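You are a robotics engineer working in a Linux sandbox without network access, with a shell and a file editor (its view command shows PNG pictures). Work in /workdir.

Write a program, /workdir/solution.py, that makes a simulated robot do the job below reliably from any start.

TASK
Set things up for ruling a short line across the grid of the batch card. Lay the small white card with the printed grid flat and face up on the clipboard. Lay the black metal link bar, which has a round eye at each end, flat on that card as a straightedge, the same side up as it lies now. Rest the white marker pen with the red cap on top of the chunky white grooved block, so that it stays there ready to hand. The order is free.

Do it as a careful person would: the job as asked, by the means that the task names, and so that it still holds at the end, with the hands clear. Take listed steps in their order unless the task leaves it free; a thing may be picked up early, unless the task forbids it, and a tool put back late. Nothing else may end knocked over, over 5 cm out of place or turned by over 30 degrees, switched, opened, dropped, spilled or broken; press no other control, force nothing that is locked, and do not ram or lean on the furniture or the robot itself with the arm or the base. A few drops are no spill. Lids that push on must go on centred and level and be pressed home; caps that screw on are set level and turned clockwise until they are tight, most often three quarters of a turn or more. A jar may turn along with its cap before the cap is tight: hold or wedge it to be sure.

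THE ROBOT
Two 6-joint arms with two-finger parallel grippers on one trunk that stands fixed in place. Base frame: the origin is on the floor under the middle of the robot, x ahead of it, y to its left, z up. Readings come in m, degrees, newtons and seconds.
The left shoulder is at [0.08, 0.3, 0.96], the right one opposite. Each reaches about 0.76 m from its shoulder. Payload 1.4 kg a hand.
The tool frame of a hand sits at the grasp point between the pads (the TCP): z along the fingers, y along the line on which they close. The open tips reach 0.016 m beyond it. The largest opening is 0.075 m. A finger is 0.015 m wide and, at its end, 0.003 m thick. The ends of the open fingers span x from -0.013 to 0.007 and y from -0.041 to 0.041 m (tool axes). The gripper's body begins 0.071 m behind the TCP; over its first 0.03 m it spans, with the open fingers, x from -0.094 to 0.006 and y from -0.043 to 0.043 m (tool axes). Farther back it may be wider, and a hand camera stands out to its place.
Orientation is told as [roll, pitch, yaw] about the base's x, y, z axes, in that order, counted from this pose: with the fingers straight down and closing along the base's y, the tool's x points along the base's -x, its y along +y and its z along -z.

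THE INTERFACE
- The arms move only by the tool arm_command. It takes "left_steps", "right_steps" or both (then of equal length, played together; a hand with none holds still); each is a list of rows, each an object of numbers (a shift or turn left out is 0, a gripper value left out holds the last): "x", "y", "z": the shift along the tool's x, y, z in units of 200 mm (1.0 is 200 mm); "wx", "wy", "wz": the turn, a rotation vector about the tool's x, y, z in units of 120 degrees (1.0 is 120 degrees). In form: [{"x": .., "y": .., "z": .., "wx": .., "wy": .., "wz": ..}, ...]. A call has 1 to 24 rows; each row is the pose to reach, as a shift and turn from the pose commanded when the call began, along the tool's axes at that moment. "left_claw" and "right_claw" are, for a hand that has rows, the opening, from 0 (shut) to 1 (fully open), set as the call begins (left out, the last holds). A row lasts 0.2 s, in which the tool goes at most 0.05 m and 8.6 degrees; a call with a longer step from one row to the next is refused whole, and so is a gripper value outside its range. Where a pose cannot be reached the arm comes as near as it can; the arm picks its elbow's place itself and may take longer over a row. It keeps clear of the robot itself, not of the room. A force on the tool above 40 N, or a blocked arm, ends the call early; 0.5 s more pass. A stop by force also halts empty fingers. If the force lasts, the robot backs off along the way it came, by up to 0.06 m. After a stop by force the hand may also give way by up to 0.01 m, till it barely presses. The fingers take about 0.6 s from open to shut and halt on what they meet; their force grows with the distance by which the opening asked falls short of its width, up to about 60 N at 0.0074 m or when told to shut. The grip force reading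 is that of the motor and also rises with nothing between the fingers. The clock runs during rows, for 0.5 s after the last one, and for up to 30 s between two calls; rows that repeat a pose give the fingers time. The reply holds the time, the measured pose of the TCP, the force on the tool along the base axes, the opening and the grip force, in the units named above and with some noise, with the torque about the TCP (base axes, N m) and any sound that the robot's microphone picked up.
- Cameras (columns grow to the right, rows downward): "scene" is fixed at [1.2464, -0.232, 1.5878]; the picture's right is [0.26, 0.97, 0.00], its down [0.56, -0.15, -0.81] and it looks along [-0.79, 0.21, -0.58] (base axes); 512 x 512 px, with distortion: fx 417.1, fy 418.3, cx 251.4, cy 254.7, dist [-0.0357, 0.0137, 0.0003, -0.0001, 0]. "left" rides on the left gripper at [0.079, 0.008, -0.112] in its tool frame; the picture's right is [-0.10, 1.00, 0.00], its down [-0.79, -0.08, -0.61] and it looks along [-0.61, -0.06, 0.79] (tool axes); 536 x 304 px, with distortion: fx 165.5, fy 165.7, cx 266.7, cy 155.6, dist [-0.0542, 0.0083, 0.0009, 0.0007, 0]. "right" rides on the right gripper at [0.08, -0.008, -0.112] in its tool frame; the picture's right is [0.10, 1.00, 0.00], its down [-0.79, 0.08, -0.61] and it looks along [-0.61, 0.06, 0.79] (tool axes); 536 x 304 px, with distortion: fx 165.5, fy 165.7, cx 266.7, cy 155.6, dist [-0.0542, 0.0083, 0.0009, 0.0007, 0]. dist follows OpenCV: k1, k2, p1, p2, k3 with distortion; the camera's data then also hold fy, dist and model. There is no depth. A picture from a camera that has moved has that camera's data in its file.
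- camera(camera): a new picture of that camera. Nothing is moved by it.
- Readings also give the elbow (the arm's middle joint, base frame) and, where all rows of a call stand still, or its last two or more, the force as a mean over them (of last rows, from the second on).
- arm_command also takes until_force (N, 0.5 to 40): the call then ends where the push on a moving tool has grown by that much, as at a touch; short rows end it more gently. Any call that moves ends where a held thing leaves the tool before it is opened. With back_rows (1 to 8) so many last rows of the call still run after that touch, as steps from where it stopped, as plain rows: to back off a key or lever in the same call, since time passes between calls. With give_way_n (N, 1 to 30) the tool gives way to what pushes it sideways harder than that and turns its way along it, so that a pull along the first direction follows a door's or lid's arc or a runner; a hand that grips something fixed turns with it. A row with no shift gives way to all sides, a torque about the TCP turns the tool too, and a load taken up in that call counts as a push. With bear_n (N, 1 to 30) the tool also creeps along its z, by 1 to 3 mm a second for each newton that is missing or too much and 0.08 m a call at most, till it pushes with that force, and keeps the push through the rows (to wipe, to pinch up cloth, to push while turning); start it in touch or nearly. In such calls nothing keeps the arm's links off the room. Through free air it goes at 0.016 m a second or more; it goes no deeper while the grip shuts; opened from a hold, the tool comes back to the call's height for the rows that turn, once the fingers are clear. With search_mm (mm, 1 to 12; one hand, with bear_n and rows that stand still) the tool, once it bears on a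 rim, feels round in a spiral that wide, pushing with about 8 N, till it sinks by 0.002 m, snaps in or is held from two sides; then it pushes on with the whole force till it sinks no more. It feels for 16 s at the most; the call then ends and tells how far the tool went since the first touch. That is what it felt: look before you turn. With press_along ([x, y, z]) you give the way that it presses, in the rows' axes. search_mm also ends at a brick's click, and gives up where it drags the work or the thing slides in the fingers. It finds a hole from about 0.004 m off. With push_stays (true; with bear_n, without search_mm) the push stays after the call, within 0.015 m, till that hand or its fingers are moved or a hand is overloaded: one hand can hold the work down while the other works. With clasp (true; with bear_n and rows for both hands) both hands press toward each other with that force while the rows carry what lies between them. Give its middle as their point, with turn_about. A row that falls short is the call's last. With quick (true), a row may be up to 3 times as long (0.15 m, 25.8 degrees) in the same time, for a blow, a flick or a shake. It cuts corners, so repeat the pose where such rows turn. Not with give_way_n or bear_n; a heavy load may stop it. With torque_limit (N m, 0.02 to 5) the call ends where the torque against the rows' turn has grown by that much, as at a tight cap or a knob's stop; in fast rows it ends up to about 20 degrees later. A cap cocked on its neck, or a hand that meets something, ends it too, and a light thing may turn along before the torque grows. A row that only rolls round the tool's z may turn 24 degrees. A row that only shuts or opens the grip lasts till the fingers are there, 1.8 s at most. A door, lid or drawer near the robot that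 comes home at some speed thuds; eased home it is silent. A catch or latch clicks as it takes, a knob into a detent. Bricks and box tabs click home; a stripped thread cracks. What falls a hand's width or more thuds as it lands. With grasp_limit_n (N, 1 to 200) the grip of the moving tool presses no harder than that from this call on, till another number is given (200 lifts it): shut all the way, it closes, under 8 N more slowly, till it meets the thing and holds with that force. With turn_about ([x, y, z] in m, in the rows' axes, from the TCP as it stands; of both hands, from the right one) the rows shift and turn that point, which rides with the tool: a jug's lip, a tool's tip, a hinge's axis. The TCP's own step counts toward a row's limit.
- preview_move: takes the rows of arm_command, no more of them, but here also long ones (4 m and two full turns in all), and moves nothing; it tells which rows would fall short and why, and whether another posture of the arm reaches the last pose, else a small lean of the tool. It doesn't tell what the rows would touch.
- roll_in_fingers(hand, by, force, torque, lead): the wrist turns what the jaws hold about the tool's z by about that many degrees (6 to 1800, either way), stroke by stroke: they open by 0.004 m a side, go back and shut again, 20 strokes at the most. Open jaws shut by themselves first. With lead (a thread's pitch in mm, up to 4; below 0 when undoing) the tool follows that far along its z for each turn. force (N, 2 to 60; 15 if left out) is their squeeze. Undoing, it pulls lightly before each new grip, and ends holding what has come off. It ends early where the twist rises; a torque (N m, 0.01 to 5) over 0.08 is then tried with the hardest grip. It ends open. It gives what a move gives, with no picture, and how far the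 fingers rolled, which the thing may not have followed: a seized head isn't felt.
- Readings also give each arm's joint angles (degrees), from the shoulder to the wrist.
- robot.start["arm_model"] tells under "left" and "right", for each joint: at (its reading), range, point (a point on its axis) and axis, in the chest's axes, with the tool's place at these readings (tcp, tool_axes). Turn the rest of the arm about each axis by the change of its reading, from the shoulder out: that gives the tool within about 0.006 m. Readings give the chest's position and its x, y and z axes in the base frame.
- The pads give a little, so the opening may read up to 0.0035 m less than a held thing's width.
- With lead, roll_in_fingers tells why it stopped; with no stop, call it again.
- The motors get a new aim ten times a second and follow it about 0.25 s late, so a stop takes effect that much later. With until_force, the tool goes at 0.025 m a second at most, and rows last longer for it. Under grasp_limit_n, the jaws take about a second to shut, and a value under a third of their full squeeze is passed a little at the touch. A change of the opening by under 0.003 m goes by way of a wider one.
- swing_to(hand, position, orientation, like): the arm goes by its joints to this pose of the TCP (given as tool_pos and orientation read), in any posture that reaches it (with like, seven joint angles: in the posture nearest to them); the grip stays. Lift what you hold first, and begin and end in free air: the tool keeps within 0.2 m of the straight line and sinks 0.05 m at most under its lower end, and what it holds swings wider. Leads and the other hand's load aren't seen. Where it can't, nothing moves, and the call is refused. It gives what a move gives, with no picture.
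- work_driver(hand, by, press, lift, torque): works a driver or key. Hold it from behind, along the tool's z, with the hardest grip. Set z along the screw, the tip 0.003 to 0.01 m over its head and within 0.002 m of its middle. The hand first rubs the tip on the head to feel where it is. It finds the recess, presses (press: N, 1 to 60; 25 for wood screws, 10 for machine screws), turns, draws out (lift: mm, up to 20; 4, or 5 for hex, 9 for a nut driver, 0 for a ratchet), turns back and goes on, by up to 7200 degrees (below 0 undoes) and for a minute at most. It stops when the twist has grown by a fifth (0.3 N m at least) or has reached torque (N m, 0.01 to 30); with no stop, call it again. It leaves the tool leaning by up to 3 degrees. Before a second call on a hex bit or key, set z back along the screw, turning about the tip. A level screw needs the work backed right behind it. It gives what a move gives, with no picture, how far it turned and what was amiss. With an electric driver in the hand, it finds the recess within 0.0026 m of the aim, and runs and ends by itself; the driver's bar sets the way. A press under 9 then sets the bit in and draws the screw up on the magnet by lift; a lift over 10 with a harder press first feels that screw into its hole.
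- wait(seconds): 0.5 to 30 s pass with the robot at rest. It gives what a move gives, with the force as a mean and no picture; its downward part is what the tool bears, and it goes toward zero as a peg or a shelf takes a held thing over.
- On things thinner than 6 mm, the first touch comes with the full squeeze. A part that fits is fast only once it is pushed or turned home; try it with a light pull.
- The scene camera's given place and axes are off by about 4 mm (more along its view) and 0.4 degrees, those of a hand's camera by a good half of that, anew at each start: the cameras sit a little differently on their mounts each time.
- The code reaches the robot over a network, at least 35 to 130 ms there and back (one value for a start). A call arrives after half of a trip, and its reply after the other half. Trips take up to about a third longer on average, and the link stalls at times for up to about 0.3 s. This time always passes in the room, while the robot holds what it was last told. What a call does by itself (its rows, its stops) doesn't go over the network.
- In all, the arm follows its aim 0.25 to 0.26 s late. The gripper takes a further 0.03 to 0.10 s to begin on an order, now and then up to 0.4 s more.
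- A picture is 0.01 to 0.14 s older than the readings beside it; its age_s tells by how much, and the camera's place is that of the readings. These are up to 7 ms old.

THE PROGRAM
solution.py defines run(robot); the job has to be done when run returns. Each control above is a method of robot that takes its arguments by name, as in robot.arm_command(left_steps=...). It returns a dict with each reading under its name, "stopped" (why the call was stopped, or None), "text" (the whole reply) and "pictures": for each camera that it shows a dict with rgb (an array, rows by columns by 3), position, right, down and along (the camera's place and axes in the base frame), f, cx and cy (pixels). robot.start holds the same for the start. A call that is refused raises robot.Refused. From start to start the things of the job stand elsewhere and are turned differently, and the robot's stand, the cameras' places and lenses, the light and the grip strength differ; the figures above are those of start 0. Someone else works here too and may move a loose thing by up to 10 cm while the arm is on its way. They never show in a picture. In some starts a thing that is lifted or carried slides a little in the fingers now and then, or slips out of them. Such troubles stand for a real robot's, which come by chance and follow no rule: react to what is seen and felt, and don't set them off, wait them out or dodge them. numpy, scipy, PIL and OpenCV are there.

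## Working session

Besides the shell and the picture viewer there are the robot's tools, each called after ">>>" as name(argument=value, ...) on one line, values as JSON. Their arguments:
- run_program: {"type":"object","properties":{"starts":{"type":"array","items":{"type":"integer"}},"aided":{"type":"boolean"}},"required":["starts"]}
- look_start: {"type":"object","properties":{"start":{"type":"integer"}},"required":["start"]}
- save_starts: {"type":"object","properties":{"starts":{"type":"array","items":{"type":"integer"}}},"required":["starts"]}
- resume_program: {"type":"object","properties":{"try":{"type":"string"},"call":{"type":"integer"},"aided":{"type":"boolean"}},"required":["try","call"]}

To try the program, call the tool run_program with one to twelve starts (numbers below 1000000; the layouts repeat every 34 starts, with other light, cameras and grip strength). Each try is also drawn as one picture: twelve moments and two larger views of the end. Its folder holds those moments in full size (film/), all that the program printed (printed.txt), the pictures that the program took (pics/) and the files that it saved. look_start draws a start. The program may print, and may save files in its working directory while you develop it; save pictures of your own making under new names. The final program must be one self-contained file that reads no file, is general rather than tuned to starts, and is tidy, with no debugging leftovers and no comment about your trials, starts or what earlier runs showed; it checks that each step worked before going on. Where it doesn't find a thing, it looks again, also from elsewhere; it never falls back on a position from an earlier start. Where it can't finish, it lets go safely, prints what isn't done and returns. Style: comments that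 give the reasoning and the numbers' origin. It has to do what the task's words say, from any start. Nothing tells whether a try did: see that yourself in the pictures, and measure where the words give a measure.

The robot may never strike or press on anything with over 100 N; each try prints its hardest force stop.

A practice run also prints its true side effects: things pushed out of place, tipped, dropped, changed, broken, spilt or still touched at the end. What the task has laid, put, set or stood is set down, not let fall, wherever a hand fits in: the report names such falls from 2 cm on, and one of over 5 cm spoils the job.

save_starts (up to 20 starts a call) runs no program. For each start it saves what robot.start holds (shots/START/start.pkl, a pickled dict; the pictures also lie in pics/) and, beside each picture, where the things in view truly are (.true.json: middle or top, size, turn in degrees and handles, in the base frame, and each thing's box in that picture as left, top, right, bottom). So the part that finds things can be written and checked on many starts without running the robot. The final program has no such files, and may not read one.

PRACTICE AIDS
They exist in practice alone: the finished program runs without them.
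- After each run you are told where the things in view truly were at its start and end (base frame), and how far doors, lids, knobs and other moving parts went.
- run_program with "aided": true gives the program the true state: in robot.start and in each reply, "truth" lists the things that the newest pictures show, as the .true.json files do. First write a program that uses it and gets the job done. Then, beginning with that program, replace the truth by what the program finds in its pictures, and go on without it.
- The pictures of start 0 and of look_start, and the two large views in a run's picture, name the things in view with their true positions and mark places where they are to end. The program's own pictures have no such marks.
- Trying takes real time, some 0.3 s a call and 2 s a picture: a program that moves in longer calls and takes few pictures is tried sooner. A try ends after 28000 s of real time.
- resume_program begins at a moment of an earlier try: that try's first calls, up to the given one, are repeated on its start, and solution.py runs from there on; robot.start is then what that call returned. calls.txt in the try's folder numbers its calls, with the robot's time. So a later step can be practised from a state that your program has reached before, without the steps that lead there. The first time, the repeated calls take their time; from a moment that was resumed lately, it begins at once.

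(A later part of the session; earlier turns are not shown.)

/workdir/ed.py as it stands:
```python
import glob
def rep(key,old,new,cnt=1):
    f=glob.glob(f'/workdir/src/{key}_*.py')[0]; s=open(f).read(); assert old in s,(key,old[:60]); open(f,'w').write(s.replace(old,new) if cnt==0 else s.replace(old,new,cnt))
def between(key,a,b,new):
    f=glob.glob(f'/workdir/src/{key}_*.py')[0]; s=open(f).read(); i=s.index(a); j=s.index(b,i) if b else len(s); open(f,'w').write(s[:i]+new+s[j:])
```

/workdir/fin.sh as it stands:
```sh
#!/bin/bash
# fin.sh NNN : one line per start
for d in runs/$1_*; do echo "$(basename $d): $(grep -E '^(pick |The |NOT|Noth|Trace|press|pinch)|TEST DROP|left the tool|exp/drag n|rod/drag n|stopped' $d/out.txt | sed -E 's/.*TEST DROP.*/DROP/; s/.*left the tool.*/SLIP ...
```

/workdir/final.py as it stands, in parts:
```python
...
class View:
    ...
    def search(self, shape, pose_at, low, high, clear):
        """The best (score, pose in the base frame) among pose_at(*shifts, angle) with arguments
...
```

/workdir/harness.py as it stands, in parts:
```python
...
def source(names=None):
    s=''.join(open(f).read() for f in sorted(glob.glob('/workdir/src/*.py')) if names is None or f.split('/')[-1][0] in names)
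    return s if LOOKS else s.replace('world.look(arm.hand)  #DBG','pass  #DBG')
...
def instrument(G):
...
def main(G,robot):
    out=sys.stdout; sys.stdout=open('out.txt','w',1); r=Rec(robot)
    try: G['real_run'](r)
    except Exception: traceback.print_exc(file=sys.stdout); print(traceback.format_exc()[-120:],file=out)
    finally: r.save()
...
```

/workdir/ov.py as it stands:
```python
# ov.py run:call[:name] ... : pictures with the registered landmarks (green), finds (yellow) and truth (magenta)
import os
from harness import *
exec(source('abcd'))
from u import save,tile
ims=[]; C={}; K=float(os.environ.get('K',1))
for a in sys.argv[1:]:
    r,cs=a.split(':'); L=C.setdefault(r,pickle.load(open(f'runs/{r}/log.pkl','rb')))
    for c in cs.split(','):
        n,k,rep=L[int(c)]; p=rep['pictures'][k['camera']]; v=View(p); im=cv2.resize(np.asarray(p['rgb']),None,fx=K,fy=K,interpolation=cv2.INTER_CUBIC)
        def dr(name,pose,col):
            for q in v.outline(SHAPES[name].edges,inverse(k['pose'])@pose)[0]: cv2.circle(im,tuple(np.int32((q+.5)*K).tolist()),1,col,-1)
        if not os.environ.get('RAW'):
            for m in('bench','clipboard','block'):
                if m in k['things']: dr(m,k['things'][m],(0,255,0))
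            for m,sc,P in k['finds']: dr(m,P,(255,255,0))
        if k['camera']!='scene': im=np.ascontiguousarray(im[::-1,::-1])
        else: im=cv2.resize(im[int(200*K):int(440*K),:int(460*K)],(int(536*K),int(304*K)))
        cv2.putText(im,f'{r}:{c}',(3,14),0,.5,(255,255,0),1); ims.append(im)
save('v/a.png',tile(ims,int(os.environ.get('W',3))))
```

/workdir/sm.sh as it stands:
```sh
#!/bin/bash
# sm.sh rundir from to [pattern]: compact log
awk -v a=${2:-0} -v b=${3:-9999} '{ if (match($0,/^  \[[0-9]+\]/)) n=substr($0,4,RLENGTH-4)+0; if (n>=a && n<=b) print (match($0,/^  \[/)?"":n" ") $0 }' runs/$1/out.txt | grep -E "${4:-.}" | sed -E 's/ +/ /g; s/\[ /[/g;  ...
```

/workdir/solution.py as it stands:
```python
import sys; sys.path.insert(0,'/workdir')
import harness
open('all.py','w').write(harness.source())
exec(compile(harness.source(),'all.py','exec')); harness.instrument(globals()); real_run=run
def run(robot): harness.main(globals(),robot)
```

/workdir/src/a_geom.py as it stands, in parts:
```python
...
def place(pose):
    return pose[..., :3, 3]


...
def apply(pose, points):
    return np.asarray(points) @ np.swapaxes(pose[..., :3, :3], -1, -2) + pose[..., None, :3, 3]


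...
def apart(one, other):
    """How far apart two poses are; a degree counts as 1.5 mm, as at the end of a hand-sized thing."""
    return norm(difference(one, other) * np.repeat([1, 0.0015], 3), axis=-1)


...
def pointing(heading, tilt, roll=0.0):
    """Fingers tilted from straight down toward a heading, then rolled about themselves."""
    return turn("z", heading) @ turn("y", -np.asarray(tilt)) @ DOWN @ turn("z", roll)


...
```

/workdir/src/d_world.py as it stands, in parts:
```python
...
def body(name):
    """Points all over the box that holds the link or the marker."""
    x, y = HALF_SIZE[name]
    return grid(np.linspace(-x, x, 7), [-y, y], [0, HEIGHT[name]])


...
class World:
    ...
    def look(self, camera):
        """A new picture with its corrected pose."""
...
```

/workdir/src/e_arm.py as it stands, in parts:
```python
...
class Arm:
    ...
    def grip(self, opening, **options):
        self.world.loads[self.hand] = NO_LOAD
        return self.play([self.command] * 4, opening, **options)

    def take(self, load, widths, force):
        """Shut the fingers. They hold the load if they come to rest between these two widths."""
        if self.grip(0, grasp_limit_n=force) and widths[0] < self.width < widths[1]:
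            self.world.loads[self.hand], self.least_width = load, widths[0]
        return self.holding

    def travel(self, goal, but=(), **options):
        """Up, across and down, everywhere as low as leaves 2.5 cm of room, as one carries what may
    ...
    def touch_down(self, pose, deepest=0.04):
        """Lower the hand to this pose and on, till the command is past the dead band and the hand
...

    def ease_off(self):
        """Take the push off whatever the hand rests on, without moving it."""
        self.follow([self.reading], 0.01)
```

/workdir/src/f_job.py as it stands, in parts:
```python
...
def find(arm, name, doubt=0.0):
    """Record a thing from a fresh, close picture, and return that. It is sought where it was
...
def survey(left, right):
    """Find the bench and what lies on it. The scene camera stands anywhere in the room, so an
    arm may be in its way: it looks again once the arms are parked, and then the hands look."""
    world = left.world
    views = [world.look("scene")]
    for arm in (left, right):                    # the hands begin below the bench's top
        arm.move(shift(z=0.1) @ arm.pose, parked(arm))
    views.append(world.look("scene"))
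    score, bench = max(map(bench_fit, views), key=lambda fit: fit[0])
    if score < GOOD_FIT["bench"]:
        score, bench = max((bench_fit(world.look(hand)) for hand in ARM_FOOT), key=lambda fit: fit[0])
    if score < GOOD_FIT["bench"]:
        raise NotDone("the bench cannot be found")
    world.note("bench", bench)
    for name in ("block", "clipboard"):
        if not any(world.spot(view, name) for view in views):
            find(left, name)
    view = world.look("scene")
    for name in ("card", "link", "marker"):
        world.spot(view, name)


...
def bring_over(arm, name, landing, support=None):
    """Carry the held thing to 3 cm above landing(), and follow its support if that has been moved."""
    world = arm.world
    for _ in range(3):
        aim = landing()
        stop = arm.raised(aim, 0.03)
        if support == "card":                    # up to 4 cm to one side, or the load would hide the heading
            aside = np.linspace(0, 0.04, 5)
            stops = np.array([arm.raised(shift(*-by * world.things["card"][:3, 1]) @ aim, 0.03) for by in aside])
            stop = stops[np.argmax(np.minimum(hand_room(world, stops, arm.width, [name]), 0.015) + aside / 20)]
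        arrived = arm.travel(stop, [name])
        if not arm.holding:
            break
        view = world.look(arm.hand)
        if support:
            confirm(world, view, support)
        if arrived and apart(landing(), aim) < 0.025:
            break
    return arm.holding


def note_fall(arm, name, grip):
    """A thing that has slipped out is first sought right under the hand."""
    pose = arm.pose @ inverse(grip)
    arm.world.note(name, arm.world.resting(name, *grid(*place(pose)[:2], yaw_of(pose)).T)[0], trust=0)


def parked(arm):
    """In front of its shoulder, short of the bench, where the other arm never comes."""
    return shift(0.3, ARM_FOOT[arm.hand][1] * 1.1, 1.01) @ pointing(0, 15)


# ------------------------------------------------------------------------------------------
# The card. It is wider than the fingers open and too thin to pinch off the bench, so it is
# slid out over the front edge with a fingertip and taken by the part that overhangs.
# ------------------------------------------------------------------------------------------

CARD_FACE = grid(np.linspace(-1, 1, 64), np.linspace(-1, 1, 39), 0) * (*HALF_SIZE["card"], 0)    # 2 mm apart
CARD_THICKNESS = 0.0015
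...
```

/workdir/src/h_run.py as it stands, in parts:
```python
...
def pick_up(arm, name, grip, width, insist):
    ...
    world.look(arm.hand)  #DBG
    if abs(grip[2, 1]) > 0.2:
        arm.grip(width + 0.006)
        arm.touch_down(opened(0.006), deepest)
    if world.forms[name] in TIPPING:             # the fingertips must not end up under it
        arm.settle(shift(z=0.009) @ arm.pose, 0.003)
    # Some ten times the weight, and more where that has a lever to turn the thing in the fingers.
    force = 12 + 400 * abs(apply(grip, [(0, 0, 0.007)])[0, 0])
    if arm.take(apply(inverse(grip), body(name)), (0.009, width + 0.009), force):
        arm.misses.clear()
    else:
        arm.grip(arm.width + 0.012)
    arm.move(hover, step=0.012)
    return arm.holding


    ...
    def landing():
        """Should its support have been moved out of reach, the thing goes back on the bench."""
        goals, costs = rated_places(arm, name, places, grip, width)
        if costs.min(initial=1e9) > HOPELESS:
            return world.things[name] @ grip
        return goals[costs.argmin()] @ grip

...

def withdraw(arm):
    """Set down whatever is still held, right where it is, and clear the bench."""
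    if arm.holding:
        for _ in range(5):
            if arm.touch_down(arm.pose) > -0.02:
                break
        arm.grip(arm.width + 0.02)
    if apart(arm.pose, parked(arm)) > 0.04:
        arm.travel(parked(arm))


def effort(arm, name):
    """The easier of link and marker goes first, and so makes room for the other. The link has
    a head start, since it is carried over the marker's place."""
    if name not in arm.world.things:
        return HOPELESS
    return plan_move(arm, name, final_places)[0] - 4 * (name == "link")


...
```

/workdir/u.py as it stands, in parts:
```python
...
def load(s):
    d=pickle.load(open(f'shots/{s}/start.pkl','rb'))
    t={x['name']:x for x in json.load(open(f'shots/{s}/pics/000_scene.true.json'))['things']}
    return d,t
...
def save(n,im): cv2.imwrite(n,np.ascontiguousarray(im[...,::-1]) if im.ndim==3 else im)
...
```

View /workdir/runs/053_start1126/film.png

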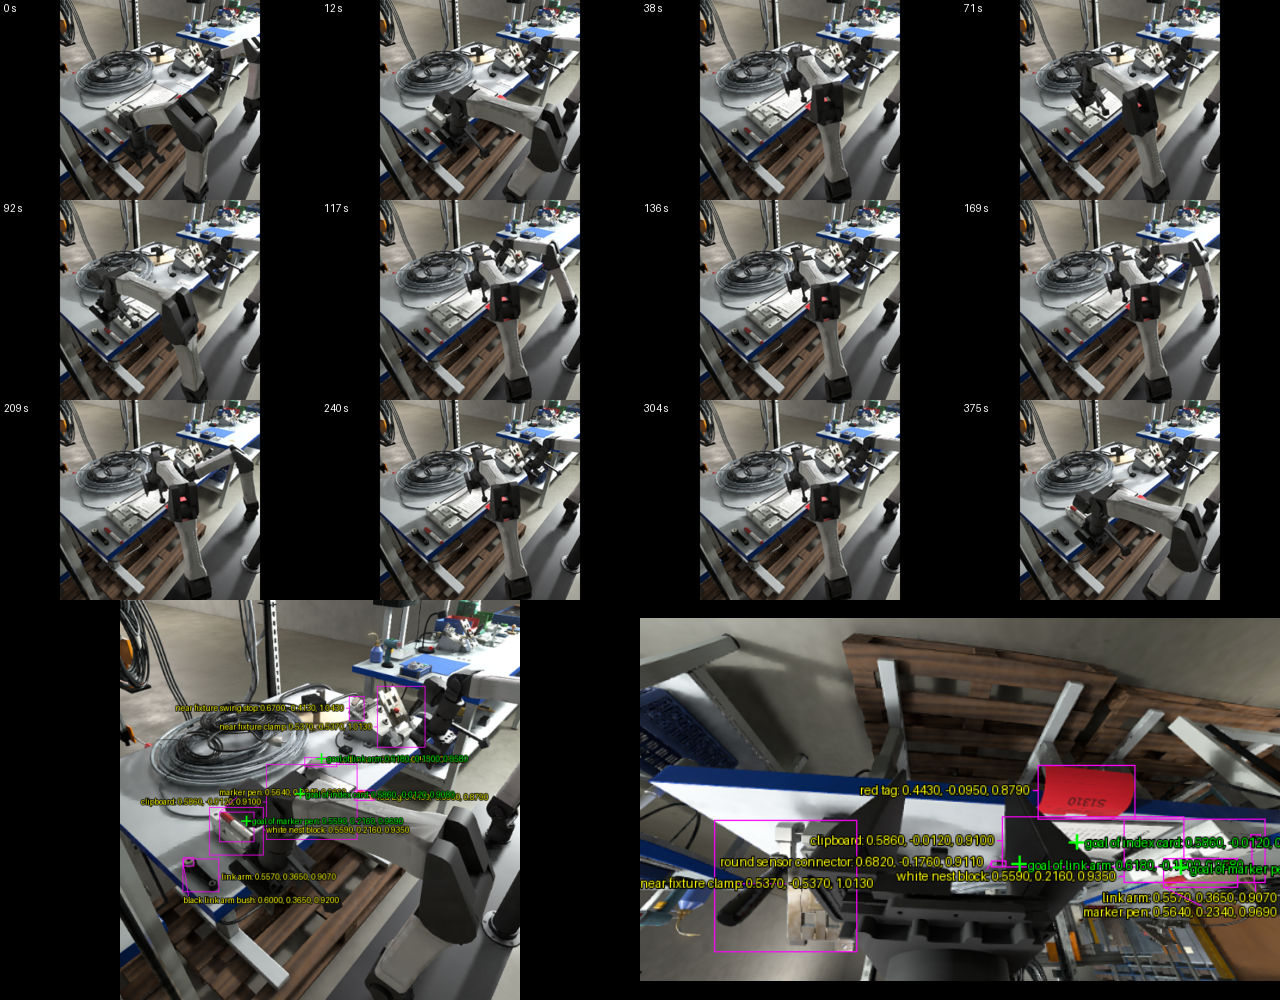

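```bash
cd /workdir && ./sm.sh 053_start1126 0 16 | cut -c1-130 | head -30;  ./sm.sh 053_start1126 86 100 | cut -c1-200 | head -22; python - <<'EOF'
import pickle,numpy as np,cv2
from u import save
L=pickle.load(open('/workdir/runs/053_start1126/log.pkl','rb'))
a=[np.asarray(L[i][2]['pictures']['scene']['rgb']) for i in (1,4)]
save('/workdir/v/b.png',np.hstack([cv2.resize(x[100:420,0:400],None,fx=1.6,fy=1.6,interpolation=cv2.INTER_CUBIC) for x in a]))
EOF
W=2 python ov.py 053_start1126:19,22,34,37
```

```text
 [1] look scene fit 0.00
 [2] 3s survey/move n10 [300 329 1010] lead [-0 1 -0] 0 F [3 0 2] w 74 0 
 [3] 6s survey/move n11 [300 -331 1009] lead [-0 1 0] 0 F [5 0 3] w 75 0 
 [4] look scene fit 0.00
4 spot block NO 0.46 [601 -364 900] -109 err [42 -581] 75
4 spot block NO 0.50 [647 149 900] -47 err [88 -67] 137
 [5] look scene fit 0.63
5 spot block NO 0.52 [676 170 900] 118 err [117 -46] -58
 [6] 17s other_views/travel/move n1 [299 329 1009] lead [0 0 0] 0 F [1 -1 2] w 74 0 
 [7] look scene fit 0.63
7 spot block NO 0.49 [676 170 900] 119 err [117 -46] -57
 [8] 22s look_at/travel/move n9 [468 322 1031] lead [3 0 -1] 0 F [-7 2 -5] w 74 0 
 [10] look left fit 0.73
10 spot block NO 0.49 [561 217 900] 176 err [2 0] 0
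 [11] 30s look_at/travel/move n7 [471 190 1030] lead [0 -1 -0] 0 F [-9 2 -6] w 74 0 
 [13] look left fit 0.65
13 spot block NO 0.60 [562 217 900] 177 err [3 0] 1
 [14] 38s look_at/travel/move n7 [472 50 1033] lead [-0 -1 -3] 0 F [0 0 0] w 74 0 
 [16] look left fit 0.54
16 spot block NO 0.45 [670 57 900] -28 err [111 -159] 156
 [86] 192s carry_card/pinch_card/take/grip n4 [442 -321 933] lead [-7 -0 -26] 6 F [-2 0 2] w 1 56 
 [87] 195s carry_card/pinch_card/move n11 [483 -320 976] lead [1 -0 -1] 0 F [-4 0 -1] w 1 55 
 [88] 198s bring_over/travel/move n16 [571 -124 999] lead [0 0 0] 6 F [-3 -10 -1] w 1 55 right hand out of reach, approached as far as the arm can: row 10 (row 10: the arm would meet the other arm; sh
 [90] look right fit 0.71
90 TRUE card=[0.623, -0.152, 0.974] y-26 t26
90 spot clipboard ok 0.56 [589 -19 900] 2 err [3 -7] -0
 [91] 202s bring_over/travel/move n10 [573 -128 996] lead [-0 1 -1] 1 F [-2 -9 -1] w 1 56 right hand out of reach, approached as far as the arm can: row 2 (row 2: the arm would meet the other arm; sho
 [93] look right fit 0.71
93 spot clipboard ok 0.56 [589 -18 900] 2 err [3 -6] -0
 [94] 205s bring_over/travel/move n9 [573 -127 996] lead [0 0 -1] 0 F [-2 -10 -1] w 1 55 right hand out of reach, approached as far as the arm can: row 2 (row 2: the arm would meet the other arm; shor
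 [96] look right fit 0.71
96 spot clipboard ok 0.56 [588 -18 900] 2 err [2 -6] -0
 [97] 209s carry_card/nudge n23 [573 -127 996] lead [0 0 -1] 0 F [-2 -9 0] w 1 55 right hand out of reach, approached as far as the arm can: row 2 (row 2: the arm would meet the other arm; short by 0.
 [98] 210s carry_card/settle/nudge n23 [573 -127 996] lead [0 -0 -1] 0 F [-4 -9 -1] w 1 56 right hand out of reach, approached as far as the arm can: row 2 (row 2: the arm would meet the other arm; sh
 [99] 211s carry_card/settle/nudge n23 [573 -127 996] lead [0 -0 -1] 0 F [-2 -9 0] w 1 56 right hand out of reach, approached as far as the arm can: row 2 (row 2: the arm would meet the other arm; sho
 [100] 212s carry_card/settle/nudge n23 [573 -127 996] lead [0 -0 -1] 0 F [-3 -9 -1] w 1 55 right hand out of reach, approached as far as the arm can: row 2 (row 2: the arm would meet the other arm; s
```

View /workdir/v/b.png

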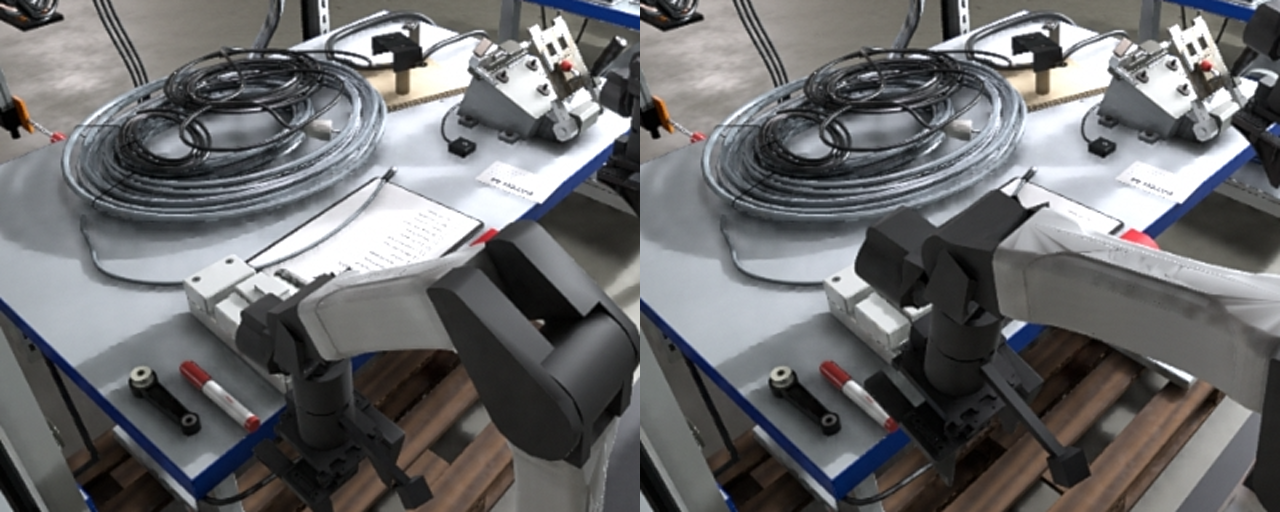

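View /workdir/v/a.png

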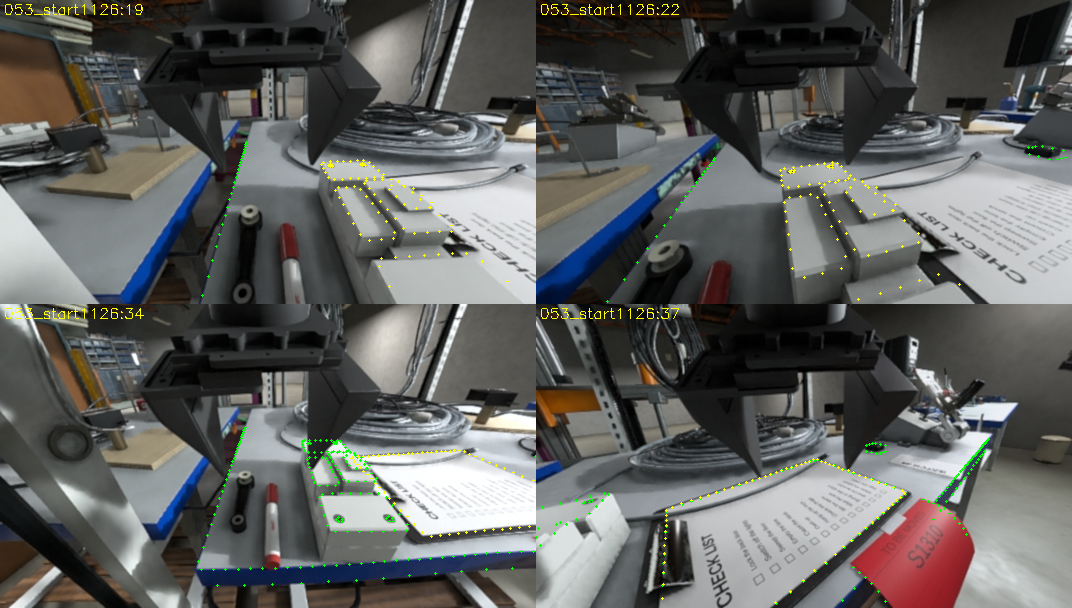

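```bash
cd /workdir && for d in runs/05[123]_*; do echo -n "$(basename $d | sed 's/_start/:/') "; grep 'spot clipboard ok' $d/out.txt | sed -E 's/.*ok ([0-9.]+) .*err \[ *(-?[0-9]+)\.[0-9]* +(-?[0-9]+)\..*/\1(\3)/' | head -5 | cut -c1-12| tr '\n' ' '; echo; done | paste - - | cut -c1-170; K=2.2 W=1 python ov.py 053_start1126:57
```

```text
051:1100 0.68(6) 0.67(-2) 0.67(-1) 0.71(-1) 0.61(1) 	051:1101 0.82(1) 0.64(-5) 0.65(-5) 0.50(-2) 0.61(-2) 
051:1102 0.81(-1) 0.65(-5) 0.65(-4) 0.74(-1) 0.61(-2) 	051:1103 0.70(9) 0.57(-3) 0.60(-4) 0.64(-1) 0.63(-3) 
051:1104 0.61(-8) 0.70(-3) 0.67(-5) 0.44(-5) 0.70(3) 	051:1105 0.73(-12) 0.61(-10) 0.68(-10) 0.51(-6) 0.64(-7) 
051:1106 0.71(-27) 0.64(-13) 0.64(-12) 0.73(-9) 0.65(-10) 	051:1107 0.84(-0) 0.60(-4) 0.63(-5) 0.45(-2) 0.61(-2) 
051:1108 0.79(-1) 0.56(-0) 0.64(-4) 0.65(-5) 0.64(-5) 	051:1109 0.78(-9) 0.72(-7) 0.65(-6) 0.44(-5) 0.67(-2) 
051:1110 0.60(-13) 0.58(-4) 0.59(-4) 0.65(-1) 0.62(-0) 	051:1111 0.71(-11) 0.65(-7) 0.64(-7) 0.73(-3) 0.66(-4) 
052:1108 0.79(-1) 0.59(-4) 0.63(-4) 0.65(-5) 0.68(-5) 	052:1112 0.75(-6) 0.64(-9) 0.61(-10) 0.63(-6) 0.57(-2) 
052:1113 0.76(-6) 0.72(-9) 0.69(-11) 0.61(0) 0.69(-2) 	052:1114 0.71(-9) 0.68(-8) 0.68(-10) 0.49(-2) 0.64(-7) 
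052:1115 0.78(-9) 0.56(-8) 0.64(-8) 0.59(-8) 0.71(-5) 	052:1116 0.87(-5) 0.69(-7) 0.68(-7) 0.81(-6) 0.60(0) 
052:1117 0.85(-4) 0.68(-7) 0.70(-7) 0.53(-6) 0.55(2) 	052:1118 0.80(-11) 0.62(-9) 0.65(-11) 0.63(-3) 0.74(-3) 
052:1119 0.89(-8) 0.60(-7) 0.65(-8) 0.67(-6) 0.67(-0) 	052:1120 0.83(-9) 0.67(-10) 0.70(-9) 0.77(-3) 0.62(-5) 
052:1121 0.86(-6) 0.68(-8) 0.67(-7) 0.78(-3) 0.64(-3) 	052:1122 0.81(-5) 0.61(-6) 0.60(-6) 0.47(-10) 0.65(-3) 
053:1040 0.77(-4) 0.65(-6) 0.67(-7) 0.65(-8) 0.70(-6) 	053:1117 0.85(-4) 0.68(-7) 0.70(-8) 0.50(-4) 0.77(-7) 
053:1123 0.86(2) 0.66(-3) 0.68(-5) 0.64(-2) 0.62(0) 	053:1124 0.89(-5) 0.65(-4) 0.68(-7) 0.46(-13) 0.60(-5) 
053:1125 0.84(6) 0.70(4) 0.68(5) 0.80(5) 0.60(6) 	053:1126 0.58(-10) 0.62(-9) 0.70(-9) 0.69(-6) 0.56(-7) 
053:1127 0.84(-10) 0.62(-0) 0.66(1) 0.55(1) 0.57(2) 	053:1128 0.83(4) 0.71(-5) 0.68(-8) 0.78(-0) 0.68(-1) 
053:1129 0.82(-2) 0.57(-3) 0.65(-3) 0.44(-8) 0.63(-4) 	053:1130 0.85(-7) 0.59(-7) 0.63(-6) 0.50(-5) 0.67(-5) 
053:1131 0.90(-2) 0.63(-5) 0.67(-6) 0.58(-5) 0.71(-2) 	053:1132 0.82(-13) 0.70(-11) 0.65(-11) 0.52(-4) 0.64(-6) 
```

View /workdir/v/a.png

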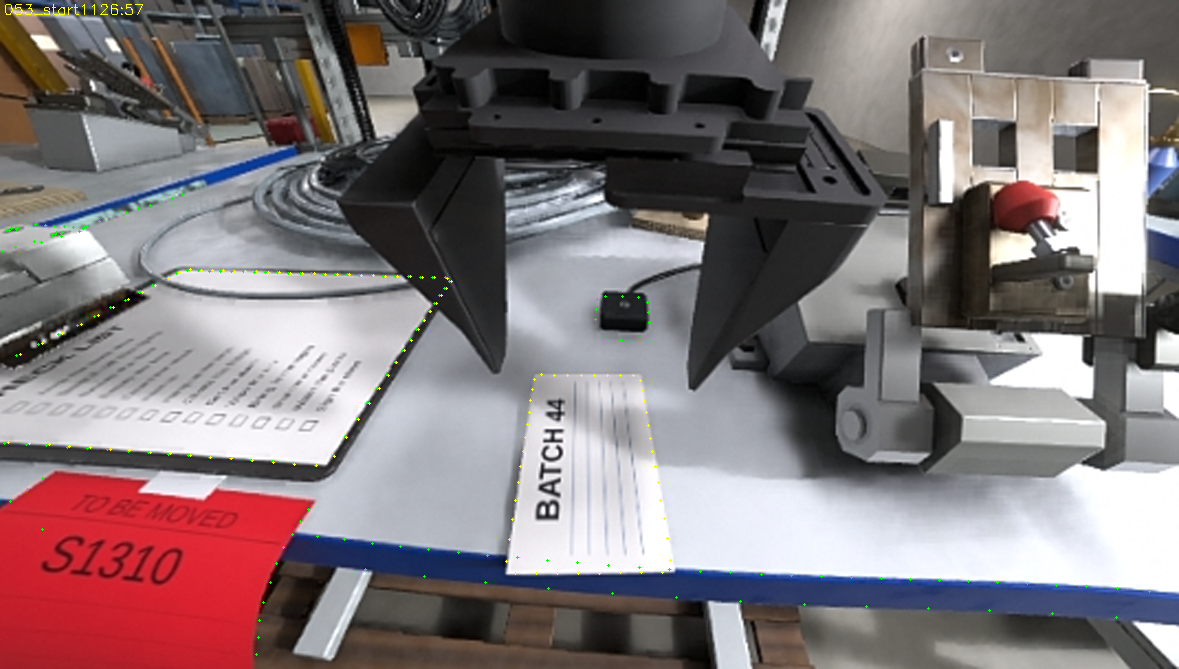

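```bash
cd /workdir && python - <<'EOF'
from ed import *
rep('f','''            find(left, name)
    view = world.look("scene")
''','''            find(left, name)
    withdraw(left)
    view = world.look("scene")
''')
between('h','def withdraw(arm)','def effort','')
rep('f','''1.01) @ pointing(0, 15)
''','''1.01) @ pointing(0, 15)


def withdraw(arm):
    """Clear the bench, with nothing in the hand."""
    arm.put_down()
    if apart(arm.pose, parked(arm)) > 0.04:
        arm.travel(parked(arm))
''')
rep('e','''    def ease_off(self):''','''    def put_down(self):
        """Set down whatever is still held, right where it is."""
        if self.holding:
            for _ in range(5):
                if self.touch_down(self.pose) > -0.02:
                    break
            self.grip(self.width + 0.02)

    def ease_off(self):''')
rep('f','''    if not arm.holding:
        return note_fall(arm, "card", grip)
''','''    if not arm.holding or norm(place(arm.pose - landing())) > 0.025:     # slipped out, or the way is blocked
        arm.put_down()
        return note_fall(arm, "card", grip)
''')
EOF
for s in 1117 1127 1125 1128; do ./sm.sh 053_start$s 70 160 'spot link|pick link|TRUE link|take|left the' | cut -c1-110 | head -19; echo; done
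```

```text
78 spot link ok 0.77 [691 313 900] 177 err [-10 5] -0
78 pick link 0 final_places [11 -0 15] 0 48.0
81 spot link ok 0.75 [694 312 900] 177 err [-7 4] 0
 [88] 173s pick_up/take/grip n4 [684 315 913] lead [-3 -2 -17] 1 F [-2 -1 2] w 30 9 
93 TRUE link=[0.703, 0.31, 0.907] y175 t0
93 spot link ok 0.73 [689 314 900] 175 err [-13 4] -0
93 pick link 3 final_places [11 -0 15] 0 48.0
96 spot link ok 0.62 [687 314 900] 170 err [-15 4] -5
 [103] 205s pick_up/take/grip n4 [681 318 911] lead [-5 -1 -15] 2 F [-4 0 2] w 31 10 
108 TRUE link=[0.706, 0.313, 0.907] y173 t0
108 spot link ok 0.71 [691 317 900] 173 err [-14 4] -0
108 pick link 4 final_places [1 0 16] 5 48.0
111 spot link ok 0.76 [693 318 900] 173 err [-12 5] -0
 [118] 241s pick_up/take/grip n4 [692 314 912] lead [-2 1 -14] 1 F [-2 0 2] w 20 15 
122 TRUE link=[0.581, -0.081, 0.942] y144 t2
133 TRUE link=[0.624, -0.064, 0.914] y145 t0
133 spot link ok 0.80 [631 -69 904] 144 err [7 -5] -1
133 pick link 4 final_places [11 0 16] 5 51.0
136 spot link ok 0.51 [635 -63 904] 137 err [11 0] -8

75 spot link ok 0.81 [618 331 900] 5 err [2 -2] 0
75 pick link 0 final_places [1 0 16] 0 39.0
78 spot link ok 0.72 [615 333 900] 8 err [-0 -0] 3
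 [84] 164s pick_up/take/grip n4 [618 334 915] lead [-0 -2 -15] 1 F [-3 1 4] w 41 9 
89 spot link ok 0.82 [617 331 900] 5 err [1 -2] 0
89 pick link 1 final_places [-8 0 16] 0 39.0
92 spot link ok 0.71 [615 333 900] 7 err [-0 -0] 2
 [98] 192s pick_up/take/grip n4 [607 336 915] lead [-0 -4 -15] 1 F [0 1 5] w 37 10 
103 spot link ok 0.80 [617 332 900] 5 err [1 -2] 0
103 pick link 3 final_places [1 0 16] 0 39.0
106 spot link ok 0.70 [616 333 900] 7 err [0 -0] 2
 [112] 220s pick_up/take/grip n4 [618 334 915] lead [-0 -2 -14] 1 F [-3 1 4] w 42 9 
117 spot link ok 0.81 [617 331 900] 5 err [1 -2] 0
117 pick link 4 final_places [-22 0 17] 0 36.0
120 spot link ok 0.71 [618 331 900] 6 err [2 -2] 1
 [128] 245s pick_up/take/grip n4 [598 329 917] lead [-5 0 -16] 2 F [-11 1 1] w 18 15 
132 TRUE link=[0.505, -0.064, 0.933] y-38 t2
143 TRUE link=[0.537, -0.042, 0.915] y-39 t1
143 spot link ok 0.81 [541 -48 904] -39 err [4 -6] 0 tilt 1 z 0.915

77 spot link ok 0.81 [631 426 900] 175 err [4 5] 0
77 pick link 0 final_places [10 -0 17] 0 36.0
80 TRUE link=[0.71, 0.424, 0.907] y174 t0
80 spot link ok 0.66 [716 429 900] 171 err [6 5] -3
83 spot link ok 0.77 [717 430 900] 174 err [7 6] -0
83 pick link 5 final_places [11 3 18] 15 48.0
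86 spot link ok 0.70 [719 431 900] 174 err [9 7] 0
 [95] 185s pick_up/take/grip n4 [710 429 926] lead [-4 -0 -16] 2 F [2 0 3] w 20 10 
99 TRUE link=[0.498, 0.062, 0.928] y156 t9
110 TRUE link=[0.526, 0.09, 0.915] y157 t1
110 spot link ok 0.83 [530 88 904] 157 err [4 -1] -0 tilt 1 z 0.915
 [130] 252s pick_up/take/grip n4 [507 400 920] lead [1 0 -12] 0 F [3 0 6] w 16 9 
152 spot link ok 0.82 [529 87 904] 157 err [3 -2] 0 tilt 1 z 0.915

78 spot link ok 0.81 [644 385 900] -1 err [0 4] 1
78 pick link 0 final_places [1 0 16] 0 39.0
81 TRUE link=[0.601, 0.339, 0.907] y2 t0
81 spot link NO 0.63 [600 342 900] 1 err [-0 3] -1
82 spot link NO 0.44 [622 319 900] -163 err [21 -19] -165
85 spot link ok 0.76 [600 342 900] 2 err [-0 3] 0
85 pick link 5 final_places [2 2 19] -10 33.0
88 spot link ok 0.77 [602 342 900] 2 err [1 3] 0
 [95] 191s pick_up/take/grip n4 [605 345 918] lead [-1 -1 -14] 1 F [-3 0 4] w 20 13 
99 TRUE link=[0.567, 0.059, 0.939] y-19 t5
111 TRUE link=[0.564, 0.016, 0.914] y-20 t0
111 spot link ok 0.84 [566 17 904] -19 err [2 1] 1
 [139] 267s pick_up/take/grip n4 [568 308 918] lead [-0 0 -14] 1 F [-2 0 3] w 15 14 
```

```bash
cd /workdir && cat > gf.py <<'EOF'
import glob,sys,re,numpy as np
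out=[]
for d in sorted(sum([glob.glob(f'runs/{n}_*') for n in sys.argv[1:]],[])):
    try: T=[l for l in open(d+'/out.txt') if ' w ' in l and 'lead' in l]
    except Exception: continue
    for i,l in enumerate(T):
        if 'pick_up/take' in l:
            g=lambda l:tuple(map(float,re.search(r' w ([\d.]+) (-?[\d.]+)',l).groups())); t=lambda l:int(re.search(r' (\d+)s ',l)[1])
            out.append((g(l)[1],g(l)[0],g(T[i+1]),g(T[i+2]),t(l)-t(T[i-1]),d[5:].replace('_start',':')))
out.sort(); print(len(out),np.percentile([o[0] for o in out],[10,25,50,75,90]))
for o in out[:26]: print(*o)
EOF
python gf.py 047 048 051 052 053 | paste - - | cut -c1-160
```

```text
134 [ 9.7   11.8   13.    14.275 15.87 ]	0.5 31.8 (43.2, 0.0) (43.6, 0.0) 7 048:1025
7.4 16.3 (16.3, 7.2) (16.3, 7.0) 3 048:1025	7.6 16.3 (16.3, 7.3) (15.8, 13.3) 4 047:1012
7.6 16.3 (16.3, 8.1) (16.3, 8.3) 4 053:1124	8.0 16.0 (16.0, 7.7) (16.0, 7.8) 4 048:1022
8.2 16.4 (16.4, 8.5) (16.4, 8.3) 4 048:1023	8.3 16.1 (16.1, 8.2) (16.1, 8.3) 5 048:1021
8.5 30.8 (43.0, 0.1) (43.0, 0.0) 3 052:1117	8.6 20.9 (20.8, 8.9) (20.8, 8.6) 4 052:1108
8.9 16.5 (16.5, 9.0) (16.5, 8.6) 4 051:1102	9.0 41.9 (53.9, 0.0) (53.8, 0.0) 7 053:1127
9.1 16.1 (16.1, 8.2) (16.1, 8.3) 4 052:1114	9.6 30.8 (42.8, 0.1) (42.8, 0.0) 3 053:1117
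9.7 16.5 (16.5, 10.3) (16.5, 9.3) 4 053:1125	9.7 19.7 (19.7, 9.6) (19.7, 9.7) 4 053:1117
9.8 16.2 (16.2, 9.6) (16.2, 9.1) 4 047:245	9.9 42.7 (54.7, 0.0) (54.8, 0.0) 6 053:1127
10.0 31.4 (43.7, 0.0) (43.7, 0.2) 3 053:1117	10.0 37.9 (49.8, 0.0) (49.8, 0.0) 6 053:1127
10.1 20.7 (20.3, 9.9) (20.3, 10.1) 3 048:1016	10.2 31.2 (43.7, 0.0) (43.7, 0.0) 3 052:1117
10.2 31.7 (43.5, 0.1) (43.7, 0.1) 4 052:1117	10.3 19.9 (19.9, 10.5) (19.9, 11.1) 3 051:1102
10.5 21.3 (0.0, 28.8) (75.0, 0.0) 3 047:1015	10.6 20.0 (19.1, 14.8) (19.1, 14.3) 2 053:1125
10.6 31.5 (43.5, 0.1) (43.5, 0.0) 3 052:1117	
```

```bash
cd /workdir && python - <<'EOF'
from ed import *
rep('h','''    if arm.take(apply(inverse(grip), body(name)), (0.009, width + 0.009), force):
        arm.misses.clear()
''','''    take = partial(arm.take, apply(inverse(grip), body(name)), (0.009, width + 0.009))
    if not take(force):                          # fingertips that press on the bench may stick there
        arm.ease_off()
        take(1.5 * force)
    if arm.holding:
        arm.misses.clear()
''')
EOF
cat > devblind.py <<'EOF'
import sys; sys.path.insert(0,'/workdir')
import harness
exec(compile(harness.source(),'all.py','exec')); harness.instrument(globals()); real_run=run
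class Blind:
    def __init__(s,r): s.r=r; s.start=r.start; s.Refused=r.Refused
    def __getattr__(s,n): return getattr(s.r,n)
    def camera(s,camera):
        r=s.r.camera(camera=camera)
        if camera=='scene': r['pictures']['scene']['rgb']=np.uint8(np.random.default_rng(0).normal(60,3,(512,512,3)))
        return r
def run(robot): harness.main(globals(),Blind(robot))
EOF
cp devblind.py solution.py
```

```text
(no output)
```

>>> run_program(starts=[1127,1133,1134,1135,1142,1144], aided=true)

```text
start 1127: the program ran to its end; ended at 80 s after 29 calls; force stops 0; side effects: none; picture: runs/054_start1127/film.png
truly, at the start (base frame, m): index card middle [0.515, -0.326, 0.901], turned -84.0 degrees; clipboard middle [0.561, -0.071, 0.91], turned -179.0 degrees; link arm middle [0.616, 0.334, 0.907], turned 5.0 degrees; marker pen middle [0.559, 0.255, 0.909], turned 1.0 degrees; white nest block middle [0.594, 0.166, 0.935], turned 172.0 degrees; near fixture clamp middle [0.537, -0.587, 1.013], turned to 31.0 degrees (shut 0.0, open 95.0); black link arm bush middle [0.659, 0.338, 0.92], slid to 0.0 (shut 0.0, open 0.01); near fixture swing stop middle [0.67, -0.463, 1.043], turned to -90.0 degrees (shut -90.0, open 0.0); red tag middle [0.443, -0.145, 0.879], turned 0.0 degrees; sensor lead middle [0.731, -0.55, 0.931]; round sensor connector middle [0.669, -0.253, 0.907], turned -2.0 degrees; thin grey lead middle [0.744, 0.063, 0.906]
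truly, at the end (base frame, m): index card middle [0.515, -0.326, 0.901], turned -84.0 degrees; clipboard middle [0.561, -0.071, 0.91], turned -179.0 degrees; link arm middle [0.616, 0.334, 0.907], turned 5.0 degrees; marker pen middle [0.559, 0.255, 0.909], turned 1.0 degrees; white nest block middle [0.594, 0.166, 0.935], turned 172.0 degrees; thin grey lead middle [0.744, 0.063, 0.906]; red tag middle [0.443, -0.145, 0.879], turned 0.0 degrees; black link arm bush middle [0.659, 0.338, 0.92], slid to 0.0 (shut 0.0, open 0.01); round sensor connector middle [0.669, -0.253, 0.907], turned -2.0 degrees; near fixture clamp middle [0.537, -0.587, 1.013], turned to 31.0 degrees (shut 0.0, open 95.0); white plug middle [0.836, -0.209, 0.951], turned -5.0 degrees; near fixture swing stop middle [0.67, -0.463, 1.043], turned to -90.0 degrees (shut -90.0, open 0.0)
truly, parts that move: near fixture clamp turns from 0 (shut) to 95 (open) degrees: 31 at the start, 31 to 31 on the way, 31 at the end; black link arm bush slides from 0 (shut) to 10 (open) mm: 0 at the start, 0 to 0 on the way, 0 at the end; near fixture swing stop turns from -90 (shut) to 0 (open) degrees: -90 at the start, -90 to -90 on the way, -90 at the end

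start 1133: the program ran to its end; ended at 408 s after 195 calls; force stops 0; side effects: none; picture: runs/054_start1133/film.png
truly, at the start (base frame, m): index card middle [0.577, -0.312, 0.901], turned -64.0 degrees; clipboard middle [0.636, -0.013, 0.91], turned 2.0 degrees; link arm middle [0.643, 0.373, 0.907], turned 141.0 degrees; marker pen middle [0.62, 0.3, 0.909], turned 0.0 degrees; white nest block middle [0.645, 0.204, 0.935], turned 0.0 degrees; red tag middle [0.493, -0.095, 0.879], turned 0.0 degrees; black link arm bush middle [0.609, 0.4, 0.92], slid to 0.0 (shut 0.0, open 0.01); near fixture clamp middle [0.587, -0.537, 1.013], turned to 31.0 degrees (shut 0.0, open 95.0); round sensor connector middle [0.735, -0.195, 0.907], turned 9.0 degrees; near fixture swing stop middle [0.72, -0.413, 1.043], turned to -90.0 degrees (shut -90.0, open 0.0); thin grey lead middle [0.794, 0.115, 0.906]; sensor lead middle [0.781, -0.5, 0.931]
truly, at the end (base frame, m): index card middle [0.614, 0.014, 0.906], turned -38.0 degrees; clipboard middle [0.635, -0.013, 0.91], turned 2.0 degrees; link arm middle [0.615, 0.013, 0.914], turned 142.0 degrees; marker pen middle [0.645, 0.181, 0.969], turned 0.0 degrees; white nest block middle [0.645, 0.204, 0.935], turned 0.0 degrees; red tag middle [0.493, -0.095, 0.879], turned 0.0 degrees; near fixture clamp middle [0.587, -0.537, 1.013], turned to 31.0 degrees (shut 0.0, open 95.0); black link arm bush middle [0.58, 0.039, 0.927], slid to 0.0 (shut 0.0, open 0.01); near fixture swing stop middle [0.72, -0.413, 1.043], turned to -90.0 degrees (shut -90.0, open 0.0)
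truly, parts that move: black link arm bush slides from 0 (shut) to 10 (open) mm: 0 at the start, 0 to 0 on the way, 0 at the end; near fixture clamp turns from 0 (shut) to 95 (open) degrees: 31 at the start, 31 to 31 on the way, 31 at the end; near fixture swing stop turns from -90 (shut) to 0 (open) degrees: -90 at the start, -90 to -90 on the way, -90 at the end

start 1134: the program ran to its end; ended at 397 s after 189 calls; force stops 0; side effects: none; picture: runs/054_start1134/film.png
truly, at the start (base frame, m): index card middle [0.605, -0.337, 0.901], turned -37.0 degrees; clipboard middle [0.636, -0.063, 0.91], turned 2.0 degrees; link arm middle [0.657, 0.32, 0.907], turned -14.0 degrees; marker pen middle [0.568, 0.244, 0.909], turned 171.0 degrees; white nest block middle [0.645, 0.154, 0.935], turned 0.0 degrees; red tag middle [0.493, -0.145, 0.879], turned 0.0 degrees; black link arm bush middle [0.699, 0.309, 0.92], slid to 0.0 (shut 0.0, open 0.01); round sensor connector middle [0.735, -0.245, 0.907], turned 9.0 degrees; near fixture clamp middle [0.587, -0.587, 1.013], turned to 31.0 degrees (shut 0.0, open 95.0); near fixture swing stop middle [0.72, -0.463, 1.043], turned to -90.0 degrees (shut -90.0, open 0.0)
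truly, at the end (base frame, m): index card middle [0.611, -0.045, 0.906], turned -35.0 degrees; clipboard middle [0.632, -0.064, 0.91], turned 2.0 degrees; link arm middle [0.615, -0.051, 0.914], turned -36.0 degrees; marker pen middle [0.634, 0.133, 0.969], turned 180.0 degrees; white nest block middle [0.645, 0.154, 0.935], turned 0.0 degrees; red tag middle [0.493, -0.145, 0.879], turned 0.0 degrees; near fixture clamp middle [0.587, -0.587, 1.013], turned to 31.0 degrees (shut 0.0, open 95.0); black link arm bush middle [0.65, -0.076, 0.926], slid to 0.0 (shut 0.0, open 0.01); near fixture swing stop middle [0.72, -0.463, 1.043], turned to -90.0 degrees (shut -90.0, open 0.0); round sensor connector middle [0.728, -0.249, 0.907], turned 9.0 degrees
truly, parts that move: black link arm bush slides from 0 (shut) to 10 (open) mm: 0 at the start, 0 to 0 on the way, 0 at the end; near fixture clamp turns from 0 (shut) to 95 (open) degrees: 31 at the start, 31 to 31 on the way, 31 at the end; near fixture swing stop turns from -90 (shut) to 0 (open) degrees: -90 at the start, -90 to -90 on the way, -90 at the end

start 1135: the program ran to its end; ended at 486 s after 242 calls; force stops 0; side effects: none; picture: runs/054_start1135/film.png
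truly, at the start (base frame, m): index card middle [0.594, -0.314, 0.901], turned 91.0 degrees; clipboard middle [0.636, -0.013, 0.91], turned 2.0 degrees; link arm middle [0.578, 0.375, 0.907], turned 1.0 degrees; marker pen middle [0.685, 0.339, 0.909], turned 68.0 degrees; white nest block middle [0.645, 0.204, 0.935], turned 0.0 degrees; red tag middle [0.493, -0.095, 0.879], turned 0.0 degrees; black link arm bush middle [0.621, 0.376, 0.92], slid to 0.0 (shut 0.0, open 0.01); near fixture clamp middle [0.587, -0.537, 1.013], turned to 31.0 degrees (shut 0.0, open 95.0); round sensor connector middle [0.735, -0.195, 0.907], turned 9.0 degrees; near fixture swing stop middle [0.72, -0.413, 1.043], turned to -90.0 degrees (shut -90.0, open 0.0); thin grey lead middle [0.794, 0.115, 0.906]; sensor lead middle [0.781, -0.5, 0.931]
truly, at the end (base frame, m): index card middle [0.611, 0.001, 0.906], turned 141.0 degrees; clipboard middle [0.632, -0.015, 0.91], turned 1.0 degrees; link arm middle [0.617, -0.002, 0.914], turned -39.0 degrees; marker pen middle [0.645, 0.183, 0.968], turned 0.0 degrees; white nest block middle [0.645, 0.204, 0.935], turned 0.0 degrees; red tag middle [0.493, -0.095, 0.879], turned 0.0 degrees; near fixture clamp middle [0.587, -0.537, 1.013], turned to 31.0 degrees (shut 0.0, open 95.0); near fixture swing stop middle [0.72, -0.413, 1.043], turned to -90.0 degrees (shut -90.0, open 0.0)
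truly, parts that move: black link arm bush slides from 0 (shut) to 10 (open) mm: 0 at the start, 0 to 0 on the way, 0 at the end; near fixture clamp turns from 0 (shut) to 95 (open) degrees: 31 at the start, 31 to 31 on the way, 31 at the end; near fixture swing stop turns from -90 (shut) to 0 (open) degrees: -90 at the start, -90 to -90 on the way, -90 at the end

start 1142: the program ran to its end; ended at 763 s after 344 calls; force stops 0; side effects: none; picture: runs/054_start1142/film.png
truly, at the start (base frame, m): index card middle [0.679, -0.301, 0.901], turned -87.0 degrees; clipboard middle [0.686, -0.013, 0.91], turned 2.0 degrees; link arm middle [0.602, 0.39, 0.907], turned -10.0 degrees; marker pen middle [0.741, 0.297, 0.909], turned -9.0 degrees; white nest block middle [0.695, 0.204, 0.935], turned 0.0 degrees; red tag middle [0.543, -0.095, 0.879], turned 0.0 degrees; black link arm bush middle [0.644, 0.382, 0.92], slid to 0.0 (shut 0.0, open 0.01); near fixture clamp middle [0.637, -0.537, 1.013], turned to 31.0 degrees (shut 0.0, open 95.0); round sensor connector middle [0.785, -0.195, 0.907], turned 9.0 degrees; near fixture swing stop middle [0.77, -0.413, 1.043], turned to -90.0 degrees (shut -90.0, open 0.0)
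truly, at the end (base frame, m): index card middle [0.657, 0.012, 0.906], turned -32.0 degrees; clipboard middle [0.685, -0.015, 0.91], turned 2.0 degrees; link arm middle [0.661, 0.01, 0.914], turned -40.0 degrees; marker pen middle [0.693, 0.183, 0.969], turned 0.0 degrees; white nest block middle [0.695, 0.205, 0.935], turned 0.0 degrees; red tag middle [0.543, -0.095, 0.879], turned 0.0 degrees; near fixture clamp middle [0.637, -0.537, 1.013], turned to 31.0 degrees (shut 0.0, open 95.0)
truly, parts that move: black link arm bush slides from 0 (shut) to 10 (open) mm: 0 at the start, 0 to 0 on the way, 0 at the end; near fixture clamp turns from 0 (shut) to 95 (open) degrees: 31 at the start, 31 to 31 on the way, 31 at the end; near fixture swing stop turns from -90 (shut) to 0 (open) degrees: -90 at the start, -90 to -90 on the way, -90 at the end

start 1144: the program ran to its end; ended at 79 s after 29 calls; force stops 0; side effects: none; picture: runs/054_start1144/film.png
truly, at the start (base frame, m): index card middle [0.621, -0.316, 0.901], turned 45.0 degrees; clipboard middle [0.686, -0.013, 0.91], turned 2.0 degrees; link arm middle [0.62, 0.37, 0.907], turned -22.0 degrees; marker pen middle [0.725, 0.33, 0.909], turned -86.0 degrees; white nest block middle [0.695, 0.204, 0.935], turned 0.0 degrees; red tag middle [0.543, -0.095, 0.879], turned 0.0 degrees; black link arm bush middle [0.66, 0.354, 0.92], slid to 0.0 (shut 0.0, open 0.01); near fixture clamp middle [0.637, -0.537, 1.013], turned to 31.0 degrees (shut 0.0, open 95.0); round sensor connector middle [0.785, -0.195, 0.907], turned 9.0 degrees; near fixture swing stop middle [0.77, -0.413, 1.043], turned to -90.0 degrees (shut -90.0, open 0.0)
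truly, at the end (base frame, m): index card middle [0.621, -0.316, 0.901], turned 45.0 degrees; clipboard middle [0.686, -0.013, 0.91], turned 2.0 degrees; link arm middle [0.62, 0.37, 0.907], turned -22.0 degrees; marker pen middle [0.725, 0.33, 0.909], turned -86.0 degrees; white nest block middle [0.695, 0.204, 0.935], turned 0.0 degrees; red tag middle [0.543, -0.095, 0.879], turned 0.0 degrees; thin grey lead middle [0.844, 0.115, 0.906]; black link arm bush middle [0.66, 0.354, 0.92], slid to 0.0 (shut 0.0, open 0.01); near fixture clamp middle [0.637, -0.537, 1.013], turned to 31.0 degrees (shut 0.0, open 95.0); round sensor connector middle [0.785, -0.195, 0.907], turned 9.0 degrees
truly, parts that move: black link arm bush slides from 0 (shut) to 10 (open) mm: 0 at the start, 0 to 0 on the way, 0 at the end; near fixture clamp turns from 0 (shut) to 95 (open) degrees: 31 at the start, 31 to 31 on the way, 31 at the end; near fixture swing stop turns from -90 (shut) to 0 (open) degrees: -90 at the start, -90 to -90 on the way, -90 at the end
```

```bash
cd /workdir && ./fin.sh 054
```

```text
054_start1127: Nothing is done: the block cannot be found. 
054_start1133: p P l3f SLIP l2f m0f c+ l+ m+ 
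054_start1134: p P l2f m0f c+ l+ m+ 
054_start1135: p p P l0f l0f m9h m0f c+ l+ m+ 
054_start1142: p p P l3f SLIP down 1f down 7f SLIP down 3f down 1f m3f c+ l+ m+ 
054_start1144: Nothing is done: the block cannot be found. 
```

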